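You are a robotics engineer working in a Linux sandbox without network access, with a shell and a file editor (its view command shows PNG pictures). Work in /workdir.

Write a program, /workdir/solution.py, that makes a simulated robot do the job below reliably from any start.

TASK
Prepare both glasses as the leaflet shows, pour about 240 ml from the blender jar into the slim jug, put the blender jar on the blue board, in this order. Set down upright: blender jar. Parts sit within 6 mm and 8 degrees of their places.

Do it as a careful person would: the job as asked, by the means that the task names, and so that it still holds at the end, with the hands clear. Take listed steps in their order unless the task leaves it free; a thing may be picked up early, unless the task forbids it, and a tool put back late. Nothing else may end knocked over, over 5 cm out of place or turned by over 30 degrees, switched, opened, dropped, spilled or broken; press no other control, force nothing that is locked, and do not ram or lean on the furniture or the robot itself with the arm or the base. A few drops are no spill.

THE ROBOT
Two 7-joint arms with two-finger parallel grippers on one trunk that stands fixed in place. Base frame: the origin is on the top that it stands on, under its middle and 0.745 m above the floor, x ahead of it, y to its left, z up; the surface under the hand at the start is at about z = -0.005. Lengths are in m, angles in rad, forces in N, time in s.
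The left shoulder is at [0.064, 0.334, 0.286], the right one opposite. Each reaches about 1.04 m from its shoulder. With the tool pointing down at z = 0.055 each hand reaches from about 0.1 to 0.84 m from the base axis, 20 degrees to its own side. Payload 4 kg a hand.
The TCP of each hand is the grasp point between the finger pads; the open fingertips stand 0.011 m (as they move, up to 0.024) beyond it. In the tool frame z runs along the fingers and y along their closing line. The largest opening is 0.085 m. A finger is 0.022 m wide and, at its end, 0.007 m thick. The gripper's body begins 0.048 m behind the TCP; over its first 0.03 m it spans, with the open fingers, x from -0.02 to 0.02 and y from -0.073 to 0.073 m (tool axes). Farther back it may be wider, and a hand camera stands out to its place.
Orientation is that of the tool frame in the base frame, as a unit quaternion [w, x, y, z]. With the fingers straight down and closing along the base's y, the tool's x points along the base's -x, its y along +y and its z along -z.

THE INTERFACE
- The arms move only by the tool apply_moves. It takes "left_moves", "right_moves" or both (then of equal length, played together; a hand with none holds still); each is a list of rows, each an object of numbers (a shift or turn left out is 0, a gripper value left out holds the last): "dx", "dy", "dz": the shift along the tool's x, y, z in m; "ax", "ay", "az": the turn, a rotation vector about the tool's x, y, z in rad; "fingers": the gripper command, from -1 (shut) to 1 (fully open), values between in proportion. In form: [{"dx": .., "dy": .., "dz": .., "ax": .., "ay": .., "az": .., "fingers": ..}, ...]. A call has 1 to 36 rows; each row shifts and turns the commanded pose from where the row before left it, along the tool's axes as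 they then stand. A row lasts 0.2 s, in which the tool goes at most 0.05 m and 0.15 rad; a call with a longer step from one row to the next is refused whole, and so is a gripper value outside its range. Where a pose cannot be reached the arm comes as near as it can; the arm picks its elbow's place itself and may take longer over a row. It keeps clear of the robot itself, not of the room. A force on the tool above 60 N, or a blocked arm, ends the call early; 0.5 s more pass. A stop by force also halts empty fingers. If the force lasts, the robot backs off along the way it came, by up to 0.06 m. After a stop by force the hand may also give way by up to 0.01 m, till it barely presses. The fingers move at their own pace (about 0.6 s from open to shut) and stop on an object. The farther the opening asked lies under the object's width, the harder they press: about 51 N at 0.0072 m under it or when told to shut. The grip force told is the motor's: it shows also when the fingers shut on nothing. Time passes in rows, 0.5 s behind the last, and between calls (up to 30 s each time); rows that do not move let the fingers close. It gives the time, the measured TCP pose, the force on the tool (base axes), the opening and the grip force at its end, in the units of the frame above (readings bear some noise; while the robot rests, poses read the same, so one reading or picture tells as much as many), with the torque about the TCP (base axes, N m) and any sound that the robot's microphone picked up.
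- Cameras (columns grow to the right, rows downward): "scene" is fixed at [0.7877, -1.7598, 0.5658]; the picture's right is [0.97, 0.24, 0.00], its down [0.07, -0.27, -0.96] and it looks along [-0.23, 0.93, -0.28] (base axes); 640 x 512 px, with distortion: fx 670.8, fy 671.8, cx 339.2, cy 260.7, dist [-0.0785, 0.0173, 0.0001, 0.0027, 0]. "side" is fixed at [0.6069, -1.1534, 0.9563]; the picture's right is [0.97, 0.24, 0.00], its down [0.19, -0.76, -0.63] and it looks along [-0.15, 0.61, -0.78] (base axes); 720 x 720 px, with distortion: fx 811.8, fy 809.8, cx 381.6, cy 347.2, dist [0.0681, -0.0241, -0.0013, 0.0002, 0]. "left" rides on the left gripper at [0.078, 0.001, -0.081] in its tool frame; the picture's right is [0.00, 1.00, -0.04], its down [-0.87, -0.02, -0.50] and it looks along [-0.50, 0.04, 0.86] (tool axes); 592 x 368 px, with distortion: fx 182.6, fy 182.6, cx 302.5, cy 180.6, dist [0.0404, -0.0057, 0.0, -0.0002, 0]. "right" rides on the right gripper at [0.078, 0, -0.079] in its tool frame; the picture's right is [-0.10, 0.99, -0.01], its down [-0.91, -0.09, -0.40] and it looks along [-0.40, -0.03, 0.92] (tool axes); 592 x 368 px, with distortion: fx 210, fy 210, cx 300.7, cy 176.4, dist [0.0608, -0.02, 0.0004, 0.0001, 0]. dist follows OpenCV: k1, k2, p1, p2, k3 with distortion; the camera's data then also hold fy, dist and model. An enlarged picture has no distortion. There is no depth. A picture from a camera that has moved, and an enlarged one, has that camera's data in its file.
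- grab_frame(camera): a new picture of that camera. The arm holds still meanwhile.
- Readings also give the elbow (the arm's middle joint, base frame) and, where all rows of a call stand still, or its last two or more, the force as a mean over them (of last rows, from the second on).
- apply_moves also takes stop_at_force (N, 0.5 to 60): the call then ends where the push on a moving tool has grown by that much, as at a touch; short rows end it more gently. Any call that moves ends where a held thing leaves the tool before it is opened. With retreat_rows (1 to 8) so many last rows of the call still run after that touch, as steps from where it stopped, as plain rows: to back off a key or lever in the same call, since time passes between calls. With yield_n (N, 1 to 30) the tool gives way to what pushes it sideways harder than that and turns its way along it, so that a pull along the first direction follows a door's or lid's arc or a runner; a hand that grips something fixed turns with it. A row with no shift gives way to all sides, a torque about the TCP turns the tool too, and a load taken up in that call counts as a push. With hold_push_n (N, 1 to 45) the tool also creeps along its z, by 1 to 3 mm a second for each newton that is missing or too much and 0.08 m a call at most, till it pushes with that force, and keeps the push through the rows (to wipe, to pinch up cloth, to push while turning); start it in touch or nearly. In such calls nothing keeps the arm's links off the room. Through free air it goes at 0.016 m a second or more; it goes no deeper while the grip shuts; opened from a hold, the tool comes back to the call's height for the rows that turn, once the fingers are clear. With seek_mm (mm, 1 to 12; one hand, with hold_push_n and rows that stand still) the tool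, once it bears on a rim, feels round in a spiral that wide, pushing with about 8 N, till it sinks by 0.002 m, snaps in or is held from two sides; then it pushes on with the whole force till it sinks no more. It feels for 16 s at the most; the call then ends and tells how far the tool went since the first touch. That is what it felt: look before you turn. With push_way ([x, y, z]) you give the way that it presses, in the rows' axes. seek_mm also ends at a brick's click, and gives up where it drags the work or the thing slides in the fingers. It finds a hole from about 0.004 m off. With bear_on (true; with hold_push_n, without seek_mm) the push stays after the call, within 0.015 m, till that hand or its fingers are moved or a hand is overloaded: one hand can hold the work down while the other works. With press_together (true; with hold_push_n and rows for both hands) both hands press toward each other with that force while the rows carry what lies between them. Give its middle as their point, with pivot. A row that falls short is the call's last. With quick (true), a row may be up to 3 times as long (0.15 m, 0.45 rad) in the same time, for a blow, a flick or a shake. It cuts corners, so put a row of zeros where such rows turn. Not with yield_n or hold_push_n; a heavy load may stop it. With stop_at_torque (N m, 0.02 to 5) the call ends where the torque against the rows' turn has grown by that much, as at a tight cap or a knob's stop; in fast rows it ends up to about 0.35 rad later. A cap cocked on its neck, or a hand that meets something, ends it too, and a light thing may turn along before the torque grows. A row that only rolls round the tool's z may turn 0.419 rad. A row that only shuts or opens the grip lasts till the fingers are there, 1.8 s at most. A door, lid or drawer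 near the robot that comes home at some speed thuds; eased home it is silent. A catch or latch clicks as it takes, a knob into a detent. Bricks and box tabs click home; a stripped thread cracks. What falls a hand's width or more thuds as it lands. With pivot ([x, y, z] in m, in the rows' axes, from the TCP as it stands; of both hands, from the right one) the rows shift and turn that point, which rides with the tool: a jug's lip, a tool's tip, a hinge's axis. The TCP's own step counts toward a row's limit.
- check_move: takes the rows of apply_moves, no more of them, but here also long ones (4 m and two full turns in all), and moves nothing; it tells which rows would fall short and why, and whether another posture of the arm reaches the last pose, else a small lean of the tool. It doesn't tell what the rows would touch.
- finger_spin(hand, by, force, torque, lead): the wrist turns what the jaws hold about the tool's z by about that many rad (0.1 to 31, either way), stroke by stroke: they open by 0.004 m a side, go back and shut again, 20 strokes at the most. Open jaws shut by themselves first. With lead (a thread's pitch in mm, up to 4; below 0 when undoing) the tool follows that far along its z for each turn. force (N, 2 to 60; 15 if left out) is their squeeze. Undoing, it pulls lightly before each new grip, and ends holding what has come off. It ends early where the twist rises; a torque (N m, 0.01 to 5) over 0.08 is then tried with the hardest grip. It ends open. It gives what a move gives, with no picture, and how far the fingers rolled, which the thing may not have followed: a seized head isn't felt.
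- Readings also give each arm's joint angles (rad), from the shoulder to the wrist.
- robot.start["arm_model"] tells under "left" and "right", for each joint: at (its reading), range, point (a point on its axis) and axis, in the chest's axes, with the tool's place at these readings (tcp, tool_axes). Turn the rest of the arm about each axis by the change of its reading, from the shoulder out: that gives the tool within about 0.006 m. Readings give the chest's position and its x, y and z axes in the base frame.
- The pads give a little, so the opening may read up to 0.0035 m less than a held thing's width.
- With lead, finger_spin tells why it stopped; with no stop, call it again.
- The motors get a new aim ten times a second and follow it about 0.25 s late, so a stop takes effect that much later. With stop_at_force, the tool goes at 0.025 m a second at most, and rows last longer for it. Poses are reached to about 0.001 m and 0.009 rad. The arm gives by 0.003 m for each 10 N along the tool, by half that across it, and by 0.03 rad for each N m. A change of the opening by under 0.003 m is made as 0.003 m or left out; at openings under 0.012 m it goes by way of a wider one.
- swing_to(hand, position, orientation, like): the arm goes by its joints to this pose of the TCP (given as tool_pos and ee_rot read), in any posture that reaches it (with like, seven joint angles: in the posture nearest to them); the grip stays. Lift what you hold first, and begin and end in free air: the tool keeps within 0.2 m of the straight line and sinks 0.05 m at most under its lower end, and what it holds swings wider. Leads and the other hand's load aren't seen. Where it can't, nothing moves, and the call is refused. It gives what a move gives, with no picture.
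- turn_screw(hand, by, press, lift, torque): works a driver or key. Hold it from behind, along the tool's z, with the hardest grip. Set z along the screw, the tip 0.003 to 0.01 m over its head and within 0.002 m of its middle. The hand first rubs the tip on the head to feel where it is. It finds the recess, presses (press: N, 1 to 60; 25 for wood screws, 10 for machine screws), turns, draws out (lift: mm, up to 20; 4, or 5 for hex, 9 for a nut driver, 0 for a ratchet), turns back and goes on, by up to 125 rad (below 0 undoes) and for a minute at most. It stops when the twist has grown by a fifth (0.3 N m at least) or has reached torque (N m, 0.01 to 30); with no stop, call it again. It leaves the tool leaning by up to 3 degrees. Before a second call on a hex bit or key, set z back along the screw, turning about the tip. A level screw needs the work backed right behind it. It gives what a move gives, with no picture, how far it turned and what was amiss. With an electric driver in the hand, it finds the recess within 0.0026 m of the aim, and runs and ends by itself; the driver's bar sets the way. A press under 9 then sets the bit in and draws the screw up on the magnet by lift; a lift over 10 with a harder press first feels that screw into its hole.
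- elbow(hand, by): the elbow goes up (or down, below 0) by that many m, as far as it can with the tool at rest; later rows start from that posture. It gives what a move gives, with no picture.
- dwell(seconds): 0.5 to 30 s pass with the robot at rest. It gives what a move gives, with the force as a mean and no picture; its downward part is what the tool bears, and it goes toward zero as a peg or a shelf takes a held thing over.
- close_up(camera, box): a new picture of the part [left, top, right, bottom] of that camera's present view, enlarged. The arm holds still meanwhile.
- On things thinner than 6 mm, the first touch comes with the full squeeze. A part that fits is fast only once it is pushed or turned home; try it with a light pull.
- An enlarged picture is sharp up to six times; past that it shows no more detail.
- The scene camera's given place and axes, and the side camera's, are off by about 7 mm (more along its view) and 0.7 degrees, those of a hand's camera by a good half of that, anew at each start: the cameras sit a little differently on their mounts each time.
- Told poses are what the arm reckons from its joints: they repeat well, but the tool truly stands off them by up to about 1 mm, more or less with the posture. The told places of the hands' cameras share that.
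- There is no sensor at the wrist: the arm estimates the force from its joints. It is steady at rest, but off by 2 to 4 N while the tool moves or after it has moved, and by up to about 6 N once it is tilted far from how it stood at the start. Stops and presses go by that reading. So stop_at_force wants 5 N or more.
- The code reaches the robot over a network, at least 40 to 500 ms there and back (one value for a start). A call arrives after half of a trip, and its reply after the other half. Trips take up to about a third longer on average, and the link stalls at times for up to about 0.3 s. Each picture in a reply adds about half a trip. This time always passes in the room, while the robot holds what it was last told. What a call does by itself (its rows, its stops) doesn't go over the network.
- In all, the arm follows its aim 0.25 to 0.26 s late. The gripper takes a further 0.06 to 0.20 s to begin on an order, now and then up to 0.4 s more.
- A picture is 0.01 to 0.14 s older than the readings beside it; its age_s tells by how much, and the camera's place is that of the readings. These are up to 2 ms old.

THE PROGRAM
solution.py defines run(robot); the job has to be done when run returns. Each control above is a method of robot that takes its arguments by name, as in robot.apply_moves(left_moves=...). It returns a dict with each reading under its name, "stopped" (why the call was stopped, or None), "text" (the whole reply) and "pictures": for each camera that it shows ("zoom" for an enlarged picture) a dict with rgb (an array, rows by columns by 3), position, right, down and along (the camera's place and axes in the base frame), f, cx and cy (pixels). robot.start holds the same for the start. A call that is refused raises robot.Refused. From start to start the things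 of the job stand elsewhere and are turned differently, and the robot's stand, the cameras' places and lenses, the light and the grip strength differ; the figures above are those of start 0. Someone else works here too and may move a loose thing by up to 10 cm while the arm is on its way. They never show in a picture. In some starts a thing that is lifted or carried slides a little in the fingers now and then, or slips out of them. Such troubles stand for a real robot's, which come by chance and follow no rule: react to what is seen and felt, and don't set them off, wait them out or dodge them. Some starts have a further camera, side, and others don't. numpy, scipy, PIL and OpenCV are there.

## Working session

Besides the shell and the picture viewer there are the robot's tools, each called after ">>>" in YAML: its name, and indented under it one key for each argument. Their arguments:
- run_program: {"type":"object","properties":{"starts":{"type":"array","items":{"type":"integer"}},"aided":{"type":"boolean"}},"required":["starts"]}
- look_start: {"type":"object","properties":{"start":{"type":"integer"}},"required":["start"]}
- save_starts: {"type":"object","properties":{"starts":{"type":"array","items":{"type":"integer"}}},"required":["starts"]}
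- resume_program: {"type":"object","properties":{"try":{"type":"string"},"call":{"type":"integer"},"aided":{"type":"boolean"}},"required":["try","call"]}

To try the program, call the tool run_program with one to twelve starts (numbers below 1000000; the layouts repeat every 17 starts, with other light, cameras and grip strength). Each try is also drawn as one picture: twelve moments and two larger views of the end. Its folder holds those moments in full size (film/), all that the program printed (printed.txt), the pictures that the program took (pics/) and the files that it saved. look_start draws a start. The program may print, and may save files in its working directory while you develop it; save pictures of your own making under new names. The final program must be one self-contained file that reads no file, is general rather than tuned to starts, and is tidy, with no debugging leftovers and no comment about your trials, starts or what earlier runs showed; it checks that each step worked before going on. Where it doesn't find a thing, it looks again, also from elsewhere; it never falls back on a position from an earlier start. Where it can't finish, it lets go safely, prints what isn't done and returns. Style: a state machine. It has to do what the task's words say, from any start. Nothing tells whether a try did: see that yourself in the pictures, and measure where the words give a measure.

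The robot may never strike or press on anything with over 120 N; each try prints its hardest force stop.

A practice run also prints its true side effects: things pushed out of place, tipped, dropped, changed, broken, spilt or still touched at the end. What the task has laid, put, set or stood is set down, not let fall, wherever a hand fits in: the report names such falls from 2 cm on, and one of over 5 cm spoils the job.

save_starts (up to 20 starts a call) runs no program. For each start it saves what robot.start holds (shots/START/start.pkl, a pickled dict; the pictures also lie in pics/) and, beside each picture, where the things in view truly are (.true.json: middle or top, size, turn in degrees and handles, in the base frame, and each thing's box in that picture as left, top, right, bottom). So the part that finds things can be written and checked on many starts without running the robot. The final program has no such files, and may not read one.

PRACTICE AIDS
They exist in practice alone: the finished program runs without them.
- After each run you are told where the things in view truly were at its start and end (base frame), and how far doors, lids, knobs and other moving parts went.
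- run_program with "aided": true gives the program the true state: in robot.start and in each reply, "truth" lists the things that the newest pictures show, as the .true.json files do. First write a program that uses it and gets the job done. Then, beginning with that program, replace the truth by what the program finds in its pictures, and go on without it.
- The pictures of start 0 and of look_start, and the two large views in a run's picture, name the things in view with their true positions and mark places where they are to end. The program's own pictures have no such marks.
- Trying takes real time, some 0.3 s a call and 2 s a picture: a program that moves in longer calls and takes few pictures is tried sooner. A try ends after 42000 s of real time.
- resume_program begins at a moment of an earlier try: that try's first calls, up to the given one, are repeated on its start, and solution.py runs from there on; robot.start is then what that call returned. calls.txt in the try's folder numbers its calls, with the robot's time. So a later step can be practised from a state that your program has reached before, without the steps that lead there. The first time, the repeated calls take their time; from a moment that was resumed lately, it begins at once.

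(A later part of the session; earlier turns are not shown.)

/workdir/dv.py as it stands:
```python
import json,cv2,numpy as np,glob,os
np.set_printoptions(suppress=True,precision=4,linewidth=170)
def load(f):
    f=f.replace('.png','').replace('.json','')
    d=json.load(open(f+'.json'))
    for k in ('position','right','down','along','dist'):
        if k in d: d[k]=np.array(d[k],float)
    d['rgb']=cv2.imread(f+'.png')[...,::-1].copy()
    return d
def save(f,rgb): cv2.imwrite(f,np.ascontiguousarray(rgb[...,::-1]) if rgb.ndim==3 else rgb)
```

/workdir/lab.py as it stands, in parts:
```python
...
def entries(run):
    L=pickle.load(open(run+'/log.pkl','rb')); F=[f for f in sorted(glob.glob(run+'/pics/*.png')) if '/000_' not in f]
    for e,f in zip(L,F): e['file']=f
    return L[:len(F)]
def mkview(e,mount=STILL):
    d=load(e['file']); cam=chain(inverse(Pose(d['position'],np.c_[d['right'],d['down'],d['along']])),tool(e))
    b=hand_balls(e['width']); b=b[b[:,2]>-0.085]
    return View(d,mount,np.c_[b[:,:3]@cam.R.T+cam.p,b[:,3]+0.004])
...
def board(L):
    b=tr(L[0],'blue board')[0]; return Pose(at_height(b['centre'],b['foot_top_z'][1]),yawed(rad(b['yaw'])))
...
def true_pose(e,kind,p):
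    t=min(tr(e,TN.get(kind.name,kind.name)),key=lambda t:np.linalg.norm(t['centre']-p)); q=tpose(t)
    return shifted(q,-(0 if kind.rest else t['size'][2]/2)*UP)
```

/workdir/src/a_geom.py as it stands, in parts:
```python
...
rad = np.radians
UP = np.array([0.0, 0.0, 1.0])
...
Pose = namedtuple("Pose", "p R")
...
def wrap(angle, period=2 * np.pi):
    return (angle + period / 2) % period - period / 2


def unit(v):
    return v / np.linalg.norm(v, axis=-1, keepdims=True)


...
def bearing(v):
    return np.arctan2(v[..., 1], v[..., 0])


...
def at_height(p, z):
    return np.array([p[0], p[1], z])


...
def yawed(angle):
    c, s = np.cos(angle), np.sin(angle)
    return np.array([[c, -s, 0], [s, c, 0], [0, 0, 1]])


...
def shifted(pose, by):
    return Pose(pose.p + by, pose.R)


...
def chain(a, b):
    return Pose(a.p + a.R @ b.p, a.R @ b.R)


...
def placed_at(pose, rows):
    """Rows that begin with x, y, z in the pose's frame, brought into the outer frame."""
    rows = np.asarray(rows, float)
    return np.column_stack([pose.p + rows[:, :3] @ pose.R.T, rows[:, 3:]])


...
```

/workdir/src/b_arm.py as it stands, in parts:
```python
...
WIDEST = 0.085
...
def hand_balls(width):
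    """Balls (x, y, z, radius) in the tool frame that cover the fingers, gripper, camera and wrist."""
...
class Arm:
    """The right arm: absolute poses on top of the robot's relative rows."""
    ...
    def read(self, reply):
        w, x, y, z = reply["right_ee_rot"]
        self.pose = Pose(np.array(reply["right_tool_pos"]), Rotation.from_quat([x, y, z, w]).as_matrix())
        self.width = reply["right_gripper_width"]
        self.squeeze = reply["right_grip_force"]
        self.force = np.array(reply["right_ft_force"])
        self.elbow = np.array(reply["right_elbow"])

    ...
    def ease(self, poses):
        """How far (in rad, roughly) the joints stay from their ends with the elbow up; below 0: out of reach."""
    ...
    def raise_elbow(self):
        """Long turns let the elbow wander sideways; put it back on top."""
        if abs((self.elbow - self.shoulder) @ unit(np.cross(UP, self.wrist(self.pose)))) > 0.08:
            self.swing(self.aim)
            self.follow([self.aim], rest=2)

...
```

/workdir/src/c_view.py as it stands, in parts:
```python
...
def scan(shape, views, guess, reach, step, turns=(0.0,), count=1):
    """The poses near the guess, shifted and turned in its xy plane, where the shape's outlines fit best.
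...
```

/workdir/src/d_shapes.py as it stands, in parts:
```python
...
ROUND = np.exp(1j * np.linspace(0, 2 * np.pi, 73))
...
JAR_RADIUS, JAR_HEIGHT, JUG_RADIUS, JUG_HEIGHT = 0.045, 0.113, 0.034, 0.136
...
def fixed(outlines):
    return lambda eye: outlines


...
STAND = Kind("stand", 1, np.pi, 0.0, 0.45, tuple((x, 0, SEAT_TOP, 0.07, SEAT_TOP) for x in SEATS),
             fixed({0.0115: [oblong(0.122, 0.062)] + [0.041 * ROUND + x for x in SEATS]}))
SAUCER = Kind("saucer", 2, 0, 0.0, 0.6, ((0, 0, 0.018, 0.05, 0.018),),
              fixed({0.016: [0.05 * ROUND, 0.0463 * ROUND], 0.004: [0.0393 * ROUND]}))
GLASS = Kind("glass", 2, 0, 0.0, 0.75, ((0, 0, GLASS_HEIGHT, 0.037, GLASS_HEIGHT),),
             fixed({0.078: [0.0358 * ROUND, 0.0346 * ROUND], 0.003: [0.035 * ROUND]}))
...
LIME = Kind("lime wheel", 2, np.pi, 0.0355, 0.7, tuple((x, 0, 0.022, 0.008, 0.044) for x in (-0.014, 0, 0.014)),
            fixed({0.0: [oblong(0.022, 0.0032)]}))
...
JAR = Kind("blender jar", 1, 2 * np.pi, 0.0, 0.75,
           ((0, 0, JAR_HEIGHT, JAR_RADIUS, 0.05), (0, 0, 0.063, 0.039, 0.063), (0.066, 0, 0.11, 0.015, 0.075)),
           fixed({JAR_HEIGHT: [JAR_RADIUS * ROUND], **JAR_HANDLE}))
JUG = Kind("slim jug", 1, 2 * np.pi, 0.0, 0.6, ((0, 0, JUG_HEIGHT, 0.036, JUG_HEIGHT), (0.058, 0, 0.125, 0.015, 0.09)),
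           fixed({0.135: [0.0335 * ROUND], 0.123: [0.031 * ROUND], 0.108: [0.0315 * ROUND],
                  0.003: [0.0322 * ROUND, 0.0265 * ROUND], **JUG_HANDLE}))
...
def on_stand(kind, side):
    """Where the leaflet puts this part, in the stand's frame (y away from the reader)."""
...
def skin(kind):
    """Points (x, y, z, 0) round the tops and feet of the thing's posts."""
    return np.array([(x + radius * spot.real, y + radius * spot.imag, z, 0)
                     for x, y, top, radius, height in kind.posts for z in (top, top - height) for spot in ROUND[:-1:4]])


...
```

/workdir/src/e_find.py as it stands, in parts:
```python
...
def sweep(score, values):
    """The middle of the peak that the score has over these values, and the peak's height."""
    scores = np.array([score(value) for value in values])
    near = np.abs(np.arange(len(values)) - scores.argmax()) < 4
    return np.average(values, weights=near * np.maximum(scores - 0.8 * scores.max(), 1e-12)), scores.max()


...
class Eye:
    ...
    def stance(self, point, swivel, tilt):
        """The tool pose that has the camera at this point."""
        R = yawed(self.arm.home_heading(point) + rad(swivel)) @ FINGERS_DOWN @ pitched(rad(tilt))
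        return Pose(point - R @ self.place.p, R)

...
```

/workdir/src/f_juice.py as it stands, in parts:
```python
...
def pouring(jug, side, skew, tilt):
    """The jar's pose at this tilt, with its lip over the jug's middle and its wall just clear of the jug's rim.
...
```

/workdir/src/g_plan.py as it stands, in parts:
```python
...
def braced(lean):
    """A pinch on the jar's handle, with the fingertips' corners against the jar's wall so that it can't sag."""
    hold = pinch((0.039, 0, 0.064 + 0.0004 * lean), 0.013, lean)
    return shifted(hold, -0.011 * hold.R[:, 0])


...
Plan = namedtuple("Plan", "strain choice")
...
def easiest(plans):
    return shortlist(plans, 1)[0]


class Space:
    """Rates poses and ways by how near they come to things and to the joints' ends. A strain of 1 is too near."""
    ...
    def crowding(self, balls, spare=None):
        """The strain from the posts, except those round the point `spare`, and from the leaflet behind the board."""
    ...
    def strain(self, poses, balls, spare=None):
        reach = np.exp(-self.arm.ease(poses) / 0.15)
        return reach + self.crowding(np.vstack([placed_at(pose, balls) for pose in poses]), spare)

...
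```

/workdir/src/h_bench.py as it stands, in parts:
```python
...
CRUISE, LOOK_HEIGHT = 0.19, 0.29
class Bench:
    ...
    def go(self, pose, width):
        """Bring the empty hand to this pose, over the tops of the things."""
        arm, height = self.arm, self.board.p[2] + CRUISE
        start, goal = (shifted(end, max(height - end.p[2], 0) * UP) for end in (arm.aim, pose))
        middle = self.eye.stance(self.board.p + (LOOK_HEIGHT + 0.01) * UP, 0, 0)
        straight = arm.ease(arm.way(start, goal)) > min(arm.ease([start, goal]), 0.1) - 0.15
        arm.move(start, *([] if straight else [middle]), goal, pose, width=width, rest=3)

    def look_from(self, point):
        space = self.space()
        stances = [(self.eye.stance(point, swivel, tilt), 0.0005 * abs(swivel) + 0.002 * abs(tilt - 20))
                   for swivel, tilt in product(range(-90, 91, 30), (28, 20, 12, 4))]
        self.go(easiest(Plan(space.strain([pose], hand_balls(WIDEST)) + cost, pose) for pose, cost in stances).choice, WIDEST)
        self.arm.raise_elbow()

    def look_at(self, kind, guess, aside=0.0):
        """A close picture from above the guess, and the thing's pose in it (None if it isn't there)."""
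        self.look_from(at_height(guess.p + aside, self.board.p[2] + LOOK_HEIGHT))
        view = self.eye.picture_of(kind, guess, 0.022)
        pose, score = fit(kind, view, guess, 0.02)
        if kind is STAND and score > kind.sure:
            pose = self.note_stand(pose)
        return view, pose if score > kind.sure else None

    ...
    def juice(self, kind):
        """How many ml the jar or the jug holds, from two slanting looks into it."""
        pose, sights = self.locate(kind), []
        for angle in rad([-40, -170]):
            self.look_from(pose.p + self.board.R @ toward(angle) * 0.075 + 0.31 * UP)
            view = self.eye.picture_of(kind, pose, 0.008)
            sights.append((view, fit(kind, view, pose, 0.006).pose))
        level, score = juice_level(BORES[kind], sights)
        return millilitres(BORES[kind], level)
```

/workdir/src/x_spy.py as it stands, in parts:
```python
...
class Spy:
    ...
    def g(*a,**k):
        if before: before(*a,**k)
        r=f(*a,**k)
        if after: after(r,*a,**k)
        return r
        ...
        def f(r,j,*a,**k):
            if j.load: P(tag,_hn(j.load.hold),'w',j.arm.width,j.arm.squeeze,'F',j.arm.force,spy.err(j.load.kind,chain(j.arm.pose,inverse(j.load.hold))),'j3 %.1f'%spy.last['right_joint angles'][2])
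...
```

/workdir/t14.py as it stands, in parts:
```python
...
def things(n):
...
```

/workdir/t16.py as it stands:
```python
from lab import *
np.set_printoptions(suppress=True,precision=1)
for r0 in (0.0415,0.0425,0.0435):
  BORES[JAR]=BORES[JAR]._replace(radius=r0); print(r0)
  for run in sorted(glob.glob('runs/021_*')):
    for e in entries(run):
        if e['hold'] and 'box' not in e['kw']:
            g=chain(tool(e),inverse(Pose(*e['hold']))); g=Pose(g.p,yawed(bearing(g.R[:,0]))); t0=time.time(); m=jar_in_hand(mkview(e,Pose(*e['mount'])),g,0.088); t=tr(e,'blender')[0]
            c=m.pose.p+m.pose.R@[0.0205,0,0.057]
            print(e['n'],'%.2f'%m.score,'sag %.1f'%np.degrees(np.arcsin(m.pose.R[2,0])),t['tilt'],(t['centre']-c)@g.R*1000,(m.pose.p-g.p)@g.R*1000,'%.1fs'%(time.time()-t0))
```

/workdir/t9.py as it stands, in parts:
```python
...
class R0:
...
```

View /workdir/tmp/a.png

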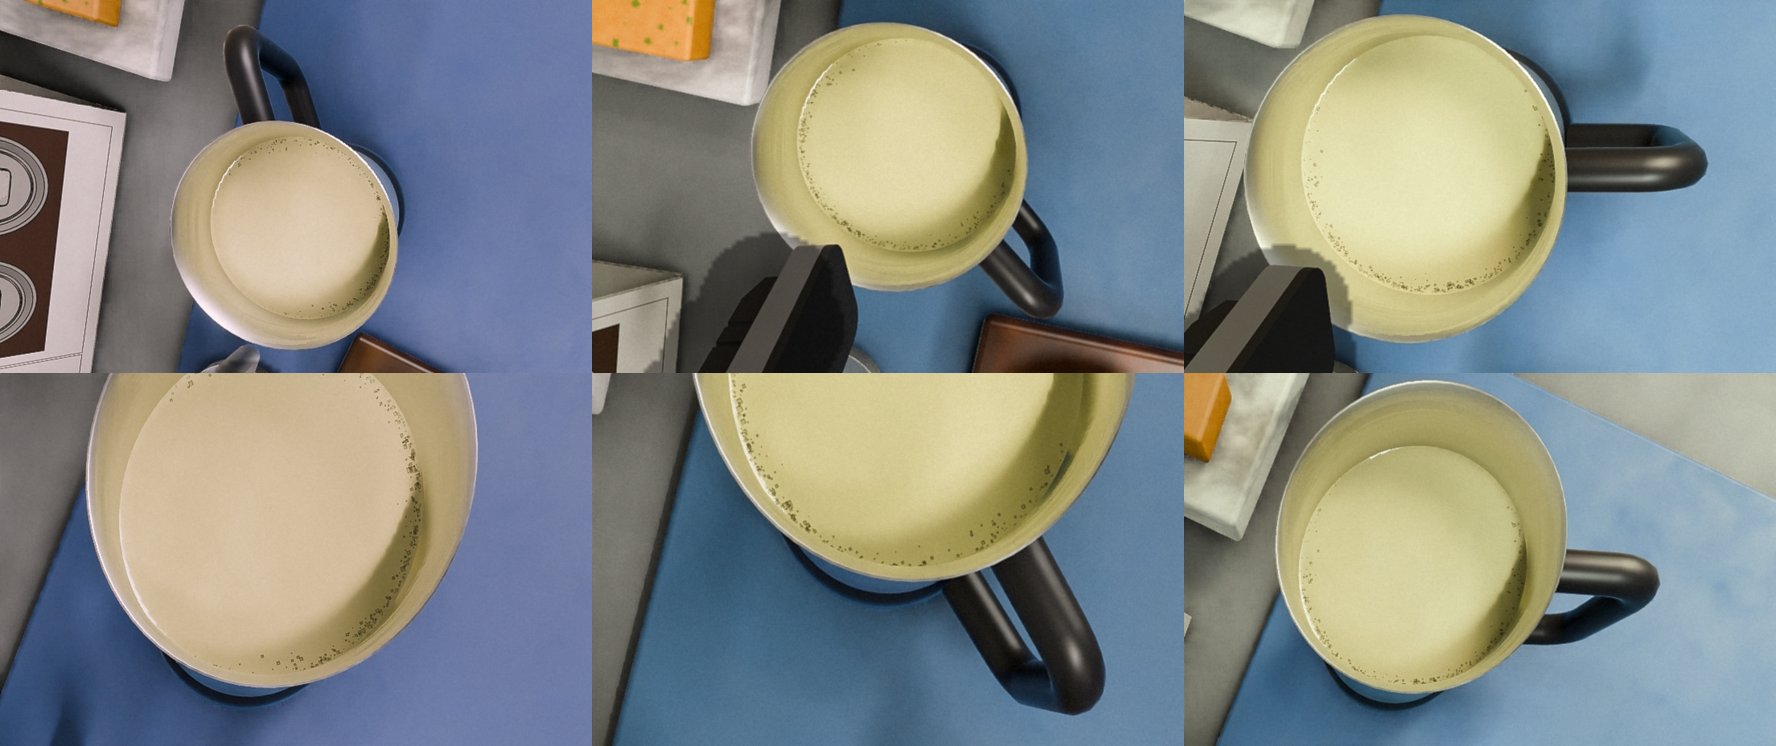

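```bash
cd /workdir && python - <<'E'
s=open('src/h_bench.py').read()
a=s.index('    def look_from'); b=s.index('    def look_at')
s=s[:a]+'''    def look_from(self, point, target):
        """Bring the camera to the point, so that it has the target in sight and clear of the fingers."""
        space, plans = self.space(), []
        for swivel, tilt in product(range(-90, 91, 30), range(4, 45, 8)):
            pose = self.eye.stance(point, swivel, tilt)
            right, down, _ = unit(target - point) @ chain(pose, self.eye.place).R
            askance = 0.1 * right ** 2 + 0.6 * (down + 0.06) ** 2
            plans.append(Plan(space.strain([pose], hand_balls(WIDEST)) + 0.0005 * abs(swivel) + askance, pose))
        self.go(easiest(plans).choice, WIDEST)
        self.arm.raise_elbow()

'''+s[b:]
s=s.replace("self.look_from(at_height(guess.p + aside, self.board.p[2] + LOOK_HEIGHT))","self.look_from(at_height(guess.p + aside, self.board.p[2] + LOOK_HEIGHT), guess.p)")
s=s.replace("0.075 + 0.31 * UP)","0.075 + 0.31 * UP, pose.p + 0.1 * UP)")
open('src/h_bench.py','w').write(s)
E
cat > t17.py <<'E'
from lab import *
np.set_printoptions(suppress=True,precision=2,linewidth=150)
for run,ns in (('021_start13',(28,37,44,39,55,71,76,87,92)),('020_start22',(195,197,199,203)),('020_start3',(228,230))):
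  for e in entries('runs/'+run):
    if e['n'] not in ns: continue
    v=mkview(e,Pose(*e['mount'])); v.clear[:]=1; q=true_pose(e,JAR,np.zeros(3)); top=shifted(q,JAR_HEIGHT*UP); ray=unit(v.pose.p-top.p)
    rim=lambda d:scan(fixed({0.0:[JAR_RADIUS*ROUND]}),[v],shifted(top,d*ray),0.004,0.0004)[0]
    d,sc=sweep(lambda d:rim(d).score,np.arange(-0.008,0.008,0.0007)); top=rim(d).pose; top=Pose(top.p,yawed(bearing(-ray)))
    out=[]
    for a in (0,1.57,-1.57):
        arc=np.exp(1j*(a+np.linspace(-.4,.4,15)))
        out.append(sweep(lambda r:scan(fixed({0.0:[r*arc]}),[v],shifted(top,-0.025*UP),0,0.0004)[0].score,np.arange(0.038,0.044,0.0002)))
    out=np.array(out); print(run[4:],e['n'],'dist %.3f slant %.2f d %.1f sc %.2f'%(np.linalg.norm(v.pose.p-top.p),np.hypot(*ray[:2])/ray[2],d*1000,sc),out[:,0]*1000,out[:,1])
E
python t17.py; sed -i 's/m=jar_in_hand(mkview(e,Pose(\*e\[.mount.\])),g,0.088)/v=mkview(e,Pose(*e["mount"])); v.clear[:]=1; m=jar_in_hand(v,g,0.088)/; s/(0.0415,0.0425,0.0435)/(0.0428,0.0433)/' t16.py; python t16.py
```

```text
start13 28 dist 0.179 slant 0.03 d -1.4 sc 1.79 [39.7  40.22 41.26] [1.9  1.53 1.09]
start13 37 dist 0.179 slant 0.02 d -1.4 sc 1.75 [39.86 39.31 39.21] [1.83 1.13 1.31]
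start13 39 dist 0.136 slant 0.19 d -1.1 sc 1.82 [41.94 41.84 39.93] [1.13 0.92 2.21]
start13 44 dist 0.087 slant 0.10 d -1.3 sc 1.63 [40.28 39.4  40.13] [1.55 1.03 2.06]
start13 55 dist 0.149 slant 0.41 d -1.4 sc 1.85 [40.73 41.76 42.14] [2.16 0.97 1.06]
start13 71 dist 0.168 slant 0.76 d -1.7 sc 1.86 [41.17 41.63 39.85] [2.24 0.8  1.46]
start13 76 dist 0.119 slant 0.66 d -1.2 sc 1.63 [41.2  42.15 39.81] [1.82 1.06 1.19]
start13 87 dist 0.185 slant 1.19 d -2.3 sc 1.59 [42.05 40.56 40.23] [1.96 1.25 1.51]
start13 92 dist 0.137 slant 1.04 d -2.7 sc 1.41 [41.94 42.46 39.58] [1.4  0.74 0.99]
start22 195 dist 0.175 slant 0.02 d -1.4 sc 1.59 [40.   40.11 39.99] [2.1  1.95 1.97]
start22 197 dist 0.208 slant 0.38 d -1.4 sc 1.57 [40.85 41.56 39.91] [1.56 0.79 1.6 ]
start22 199 dist 0.211 slant 0.41 d -1.9 sc 1.66 [40.54 39.98 40.11] [2.65 2.42 1.72]
start22 203 dist 0.156 slant 1.08 d -1.8 sc 1.56 [41.87 39.36 40.15] [2.08 0.77 1.39]
start3 228 dist 0.180 slant 0.03 d -0.6 sc 1.70 [40.04 39.88 42.65] [1.54 1.83 1.25]
start3 230 dist 0.211 slant 0.35 d -0.1 sc 1.55 [40.7  39.88 40.05] [0.79 1.05 1.68]
0.0428
44 1.27 sag 8.6 0 [-5.4  0.3 -3.3] [13.3  0.3  0.9] 0.2s
60 1.57 sag 2.9 3 [ 0.2 -0.3  0.8] [ 4.8  0.5 -4.5] 0.2s
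76 1.36 sag -0.3 0 [ 0.5 -0.8  0.8] [-1.6  0.7 -1.7] 0.1s
92 1.11 sag -0.3 0 [ 0.6 -0.3  1.5] [-1.9  0.6 -3.2] 0.1s
76 1.41 sag 5.4 4 [-0.8 -0.8  0.2] [ 9.   0.8 -5.1] 0.1s
92 1.38 sag 6.8 7 [ 0.7 -0.6  1.1] [10.6  0.5 -9.3] 0.1s
108 1.04 sag 3.3 6 [5.9 0.3 6.3] [ -0.6  -0.9 -12.1] 0.1s
124 0.92 sag -0.7 1 [ 2.3 -0.5  2.2] [-3.6  0.6 -3.7] 0.1s
0.0433
44 1.31 sag 4.9 0 [-3.4  0.3 -0.9] [ 7.5  0.4 -0.6] 0.1s
60 1.54 sag 2.8 3 [ 0.1 -0.3  0.8] [ 4.8  0.5 -4.5] 0.1s
76 1.35 sag 0.3 0 [-0.2 -0.8  0.3] [-0.2  0.7 -1.5] 0.1s
92 1.18 sag -0.3 0 [ 0.7 -0.2  1.6] [-2.   0.5 -3.3] 0.1s
76 1.22 sag 6.4 4 [-1.1 -0.6 -0.1] [10.4  0.7 -5.2] 0.1s
92 1.45 sag 7.0 7 [ 0.4 -0.7  1. ] [11.2  0.5 -9.3] 0.1s
108 0.97 sag 1.0 6 [8.3 1.2 9.3] [ -5.4  -1.7 -14.4] 0.1s
124 0.95 sag -0.5 1 [ 2.  -0.5  2.1] [-3.   0.6 -3.8] 0.1s
```

```bash
cd /workdir && sed -i 's/g,0.088)/g,0.0898)/; s/(0.0428,0.0433)/(0.0412,0.0416)/' t16.py; python t16.py
```

```text
0.0412
44 1.46 sag 7.9 0 [-5.3 -0.1 -3. ] [12.5  0.7  0.7] 0.2s
60 1.66 sag 3.8 3 [-0.5 -0.3  0.1] [ 6.4  0.6 -4. ] 0.2s
76 1.47 sag 0.1 0 [ 0.1 -0.8  0.4] [-0.7  0.7 -1.5] 0.1s
92 1.20 sag -0.6 0 [ 1.2 -0.3  1.9] [-2.8  0.6 -3.5] 0.1s
76 1.42 sag 7.1 4 [-2.  -0.9 -1.3] [12.  1. -4.] 0.1s
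92 1.49 sag 7.9 7 [-0.2 -0.5  0.2] [12.7  0.4 -8.6] 0.1s
108 1.13 sag 4.9 6 [ 2.1 -0.1  2.6] [ 4.8 -0.4 -8.9] 0.2s
124 1.05 sag 0.3 1 [ 0.6 -0.5  1.1] [-0.9  0.6 -3.1] 0.1s
0.0416
44 1.41 sag 7.8 0 [-5.1 -0.1 -2.7] [12.2  0.7  0.5] 0.1s
60 1.68 sag 2.8 3 [ 0.2 -0.3  0.9] [ 4.7  0.6 -4.6] 0.1s
76 1.49 sag -0.0 0 [ 0.2 -0.8  0.6] [-0.9  0.7 -1.7] 0.1s
92 1.21 sag -0.5 0 [ 1.1 -0.2  2. ] [-2.6  0.6 -3.6] 0.1s
76 1.46 sag 5.8 4 [-1.3 -0.9 -0.4] [10.   0.9 -4.7] 0.1s
92 1.55 sag 7.1 7 [ 0.4 -0.6  1. ] [11.2  0.4 -9.2] 0.1s
108 1.15 sag 3.8 6 [ 2.5 -0.1  3.3] [ 3.3 -0.5 -9.3] 0.1s
124 1.07 sag 0.1 1 [ 1.  -0.5  1.6] [-1.5  0.6 -3.4] 0.1s
```

```bash
cd /workdir && cat > t18.py <<'E'
import sys; sys.argv.append('y')
exec(open('t14.py').read())
def scene(n):
    arm=Arm(R0(n)); B,TH=things(n); st=TH[0][1]
    jar=[x[1] for x in TH if x[0] is JAR][0]; jug=[x[1] for x in TH if x[0] is JUG][0]
    return Space(arm,B,[(STAND,st),(JUG,jug)]+[(k,chain(st,on_stand(k,i))) for k in (SAUCER,GLASS,LIME) for i in (0,1)]),B,jar,jug
if len(sys.argv)==3:
  for n in range(17):
    sp,B,jar,jug=scene(n); by=bearing(B.R[:,0]); D=lambda a:round(np.degrees(wrap(a-by))); balls=hand_balls(0.013); out=[]
    for lean,skews,ups in ((30,(0,),(0,)),(30,(-30,30),(0,)),(30,(-60,-45,45,60),(0,)),(45,(0,-30,30),(0,)),(60,(0,-30,30),(0,)),(30,(0,-30,30),(0.015,)),(30,(0,-30,30),(0.03,))):
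        h=braced(lean); P=[]
        for side,sk,up in product(rad(np.arange(0,360,5)),skews,ups):
            J=[shifted(pouring(jug,side,rad(sk),t),up*UP) for t in rad([0,20,30,45,60,78])]
            c=sp.crowding(np.vstack([placed_at(j,skin(JAR)) for j in J]),jug.p)
            if c<5: P.append((c+sp.strain([chain(j,h) for j in J],balls),c,D(side),sk))
        out.append('%.2f(%.2f) %4d %3d'%min(P))
    print('%2d %4d'%(n,D(bearing(jug.R[:,0]))),((jug.p-B.p)@B.R*1000)[:2].round(),' | '.join(out))
E
python t18.py
```

```text
 0 -171 [ 75. 145.] 4.23(3.70)  -59   0 | 0.33(0.13)  -39 -30 | 0.98(0.44)  -44 -45 | 0.62(0.47)  -44 -30 | 0.83(0.47)  -44 -30 | 0.40(0.13)  -39 -30 | 0.40(0.30)  -44 -30
 1 -164 [ 75. 140.] 8.14(0.90)  153   0 | 0.53(0.17)  -32 -30 | 1.38(0.77)  153  45 | 0.83(0.54)  -37 -30 | 1.47(0.54)  -37 -30 | 0.46(0.13)  -32 -30 | 0.54(0.39)  -37 -30
 2 -136 [ 59. 158.] 0.82(0.59)  -54   0 | 0.23(0.03)  -34 -30 | 1.10(0.68)  -44 -45 | 0.27(0.14)  -39 -30 | 0.48(0.14)  -39 -30 | 0.12(0.03)  -39 -30 | 0.09(0.02)  -39 -30
 3 -125 [ 57. 156.] 1.89(1.12)  -48   0 | 0.25(0.11)  -38 -30 | 1.26(0.70)  -43 -45 | 0.26(0.11)  -38 -30 | 0.54(0.11)  -38 -30 | 0.19(0.08)  -38 -30 | 0.16(0.07)  -38 -30
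 4 -177 [ 83. 144.] 1.67(0.86)  -58   0 | 0.12(0.02)  -43 -30 | 0.41(0.23)  -53 -45 | 0.15(0.07)  -48 -30 | 0.25(0.07)  -48 -30 | 0.12(0.02)  -43 -30 | 0.12(0.07)  -48 -30
 5 -131 [ 74. 152.] 1.60(1.27)  -52   0 | 0.17(0.04)  -37 -30 | 0.66(0.13)  -42 -45 | 0.21(0.04)  -37 -30 | 0.35(0.12)  -42 -30 | 0.14(0.03)  -37 -30 | 0.13(0.03)  -37 -30
 6  -12 [ 29. 137.] 1.64(0.07)  157   0 | 0.32(0.07)  157  30 | 0.51(0.19)  152  45 | 0.39(0.19)  152  30 | 0.34(0.01)  167   0 | 0.25(0.07)  152  30 | 0.20(0.07)  147  30
 7 -158 [ 57. 145.] 22.65(3.67)  -51   0 | 0.89(0.74)  -41 -30 | 1.21(0.74)  154  45 | 1.06(0.74)  -41 -30 | 1.75(0.74)  -41 -30 | 0.65(0.46)  -41 -30 | 0.58(0.32)  -41 -30
 8 -163 [ 59. 150.] 4.84(4.32)  -51   0 | 0.53(0.09)  -31 -30 | 2.08(1.03)  -41 -45 | 0.61(0.31)  -36 -30 | 1.29(0.31)  -36 -30 | 0.37(0.07)  -31 -30 | 0.38(0.23)  -36 -30
 9 -148 [ 75. 160.] 3.14(2.85)  -62   0 | 0.17(0.05)  -42 -30 | 0.65(0.34)  -47 -45 | 0.25(0.16)  -47 -30 | 0.36(0.16)  -47 -30 | 0.17(0.12)  -47 -30 | 0.18(0.11)  -47 -30
10  -40 [ 32. 145.] 5.77(0.43)  155   0 | 0.89(0.43)  155  30 | 1.06(0.40)  155  45 | 1.12(0.43)  155  30 | 0.50(0.01)  170   0 | 0.71(0.16)  155  30 | 0.54(0.16)  150  30
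11  164 [ 86. 131.] 4.24(3.81)  -55   0 | 0.24(0.06)  -35 -30 | 1.04(0.21)  -40 -45 | 0.39(0.21)  -40 -30 | 0.70(0.21)  -40 -30 | 0.28(0.06)  -35 -30 | 0.31(0.19)  -40 -30
12 -132 [ 69. 164.] 1.09(0.82)  -56   0 | 0.11(0.02)  -41 -30 | 0.50(0.21)  -46 -45 | 0.14(0.02)  -41 -30 | 0.24(0.07)  -46 -30 | 0.09(0.02)  -41 -30 | 0.09(0.05)  -46 -30
13  -10 [ 45. 140.] 2.18(0.09)  158   0 | 0.46(0.10)  158  30 | 0.72(0.28)  153  45 | 0.58(0.29)  153  30 | 0.46(0.01)  168   0 | 0.36(0.11)  153  30 | 0.29(0.11)  148  30
14  -45 [ 34. 145.] 1.85(0.11)  161   0 | 0.46(0.12)  161  30 | 0.79(0.34)  156  45 | 0.59(0.04)  166   0 | 0.49(0.01)  171   0 | 0.38(0.13)  156  30 | 0.32(0.13)  151  30
15 -178 [ 83. 138.] 3.47(2.20)  -60   0 | 0.19(0.11)  -45 -30 | 0.59(0.10)  -45 -45 | 0.26(0.11)  -45 -30 | 0.48(0.11)  -45 -30 | 0.21(0.11)  -45 -30 | 0.23(0.10)  -45 -30
16 -130 [ 73. 160.] 2.67(2.02)  -59   0 | 0.19(0.10)  -44 -30 | 0.83(0.21)  -44 -45 | 0.28(0.10)  -44 -30 | 0.53(0.10)  -44 -30 | 0.17(0.08)  -44 -30 | 0.19(0.07)  -44 -30
```

```bash
cd /workdir
cat > t19.py <<'E'
import sys; sys.argv.append('z')
exec(open('t18.py').read())
h=braced(30); balls=hand_balls(0.013); T=rad([0,10,20,28,35,45,60,76])
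for n in range(17):
    sp,B,jar,jug=scene(n); by=bearing(B.R[:,0]); D=lambda a:round(np.degrees(wrap(a-by))); P=[]
    for side,sk in product(by+rad(np.r_[-70:-10:2.5,130:180:2.5]),range(-45,46,5)):
        J=[pouring(jug,side,rad(sk),t) for t in T]
        c=sp.crowding(np.vstack([placed_at(j,skin(JAR)) for j in J]),jug.p)
        if c<3: P.append((c+sp.strain([chain(j,h) for j in J],balls),side,sk))
    s,side,sk=min(P); J=[pouring(jug,side,rad(sk),t) for t in T]; g=lambda c:min(int(-6*np.log(c)),99)
    print('%2d %.2f %4d %3d'%(n,s,D(side),sk),'jar',[g(sp.crowding(placed_at(j,skin(JAR)),jug.p)) for j in J],'hand',[g(sp.crowding(placed_at(chain(j,h),balls))) for j in J[-3:]],'ease',[round(float(sp.arm.ease([chain(j,h)])),2) for j in J[::2]+J[-1:]])
E
python t19.py
```

```text
 0 0.31  -38 -35 jar [15, 14, 14, 15, 18, 23, 34, 41] hand [71, 74, 76] ease [0.34, 0.8, 0.61, 0.34, 0.23]
 1 0.43  -33 -30 jar [11, 10, 10, 11, 12, 16, 26, 38] hand [73, 76, 79] ease [0.23, 0.72, 0.66, 0.31, 0.21]
 2 0.15  -38 -25 jar [19, 22, 22, 25, 20, 19, 24, 33] hand [77, 79, 72] ease [0.34, 0.73, 0.71, 0.49, 0.43]
 3 0.21  -35 -30 jar [19, 18, 18, 19, 17, 19, 27, 33] hand [74, 77, 75] ease [0.37, 0.79, 0.63, 0.37, 0.28]
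 4 0.09  -45 -30 jar [20, 20, 21, 22, 27, 35, 39, 41] hand [74, 76, 75] ease [0.44, 0.8, 0.67, 0.5, 0.42]
 5 0.14  -38 -30 jar [20, 19, 19, 20, 22, 25, 34, 35] hand [74, 76, 76] ease [0.42, 0.81, 0.63, 0.43, 0.35]
 6 0.26  155  30 jar [13, 16, 21, 25, 20, 17, 20, 28] hand [77, 78, 79] ease [0.34, 0.45, 0.7, 0.57, 0.28]
 7 0.61  -35 -35 jar [6, 10, 10, 13, 10, 7, 14, 29] hand [71, 74, 76] ease [0.19, 0.72, 0.64, 0.35, 0.24]
 8 0.39  -33 -30 jar [13, 12, 12, 13, 13, 16, 26, 38] hand [73, 76, 78] ease [0.28, 0.74, 0.65, 0.31, 0.21]
 9 0.17  -42 -30 jar [19, 18, 18, 18, 17, 19, 28, 35] hand [74, 77, 67] ease [0.33, 0.75, 0.7, 0.5, 0.42]
10 0.65  157  35 jar [8, 11, 16, 20, 15, 13, 16, 24] hand [75, 75, 77] ease [0.17, 0.45, 0.77, 0.45, 0.14]
11 0.22  -38 -30 jar [12, 13, 14, 15, 16, 23, 33, 43] hand [73, 76, 79] ease [0.33, 0.75, 0.68, 0.42, 0.35]
12 0.09  -40 -30 jar [26, 25, 25, 25, 25, 28, 34, 35] hand [75, 77, 66] ease [0.43, 0.8, 0.65, 0.47, 0.39]
13 0.37  157  30 jar [13, 16, 21, 25, 20, 18, 21, 29] hand [77, 78, 79] ease [0.27, 0.45, 0.74, 0.5, 0.2]
14 0.39  160  30 jar [11, 14, 19, 23, 19, 17, 20, 28] hand [77, 78, 79] ease [0.28, 0.45, 0.7, 0.51, 0.21]
15 0.19  -42 -35 jar [17, 17, 17, 19, 21, 27, 38, 42] hand [71, 74, 76] ease [0.43, 0.82, 0.6, 0.41, 0.31]
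16 0.17  -42 -30 jar [17, 16, 16, 17, 15, 17, 26, 33] hand [74, 76, 67] ease [0.36, 0.75, 0.69, 0.47, 0.39]
```

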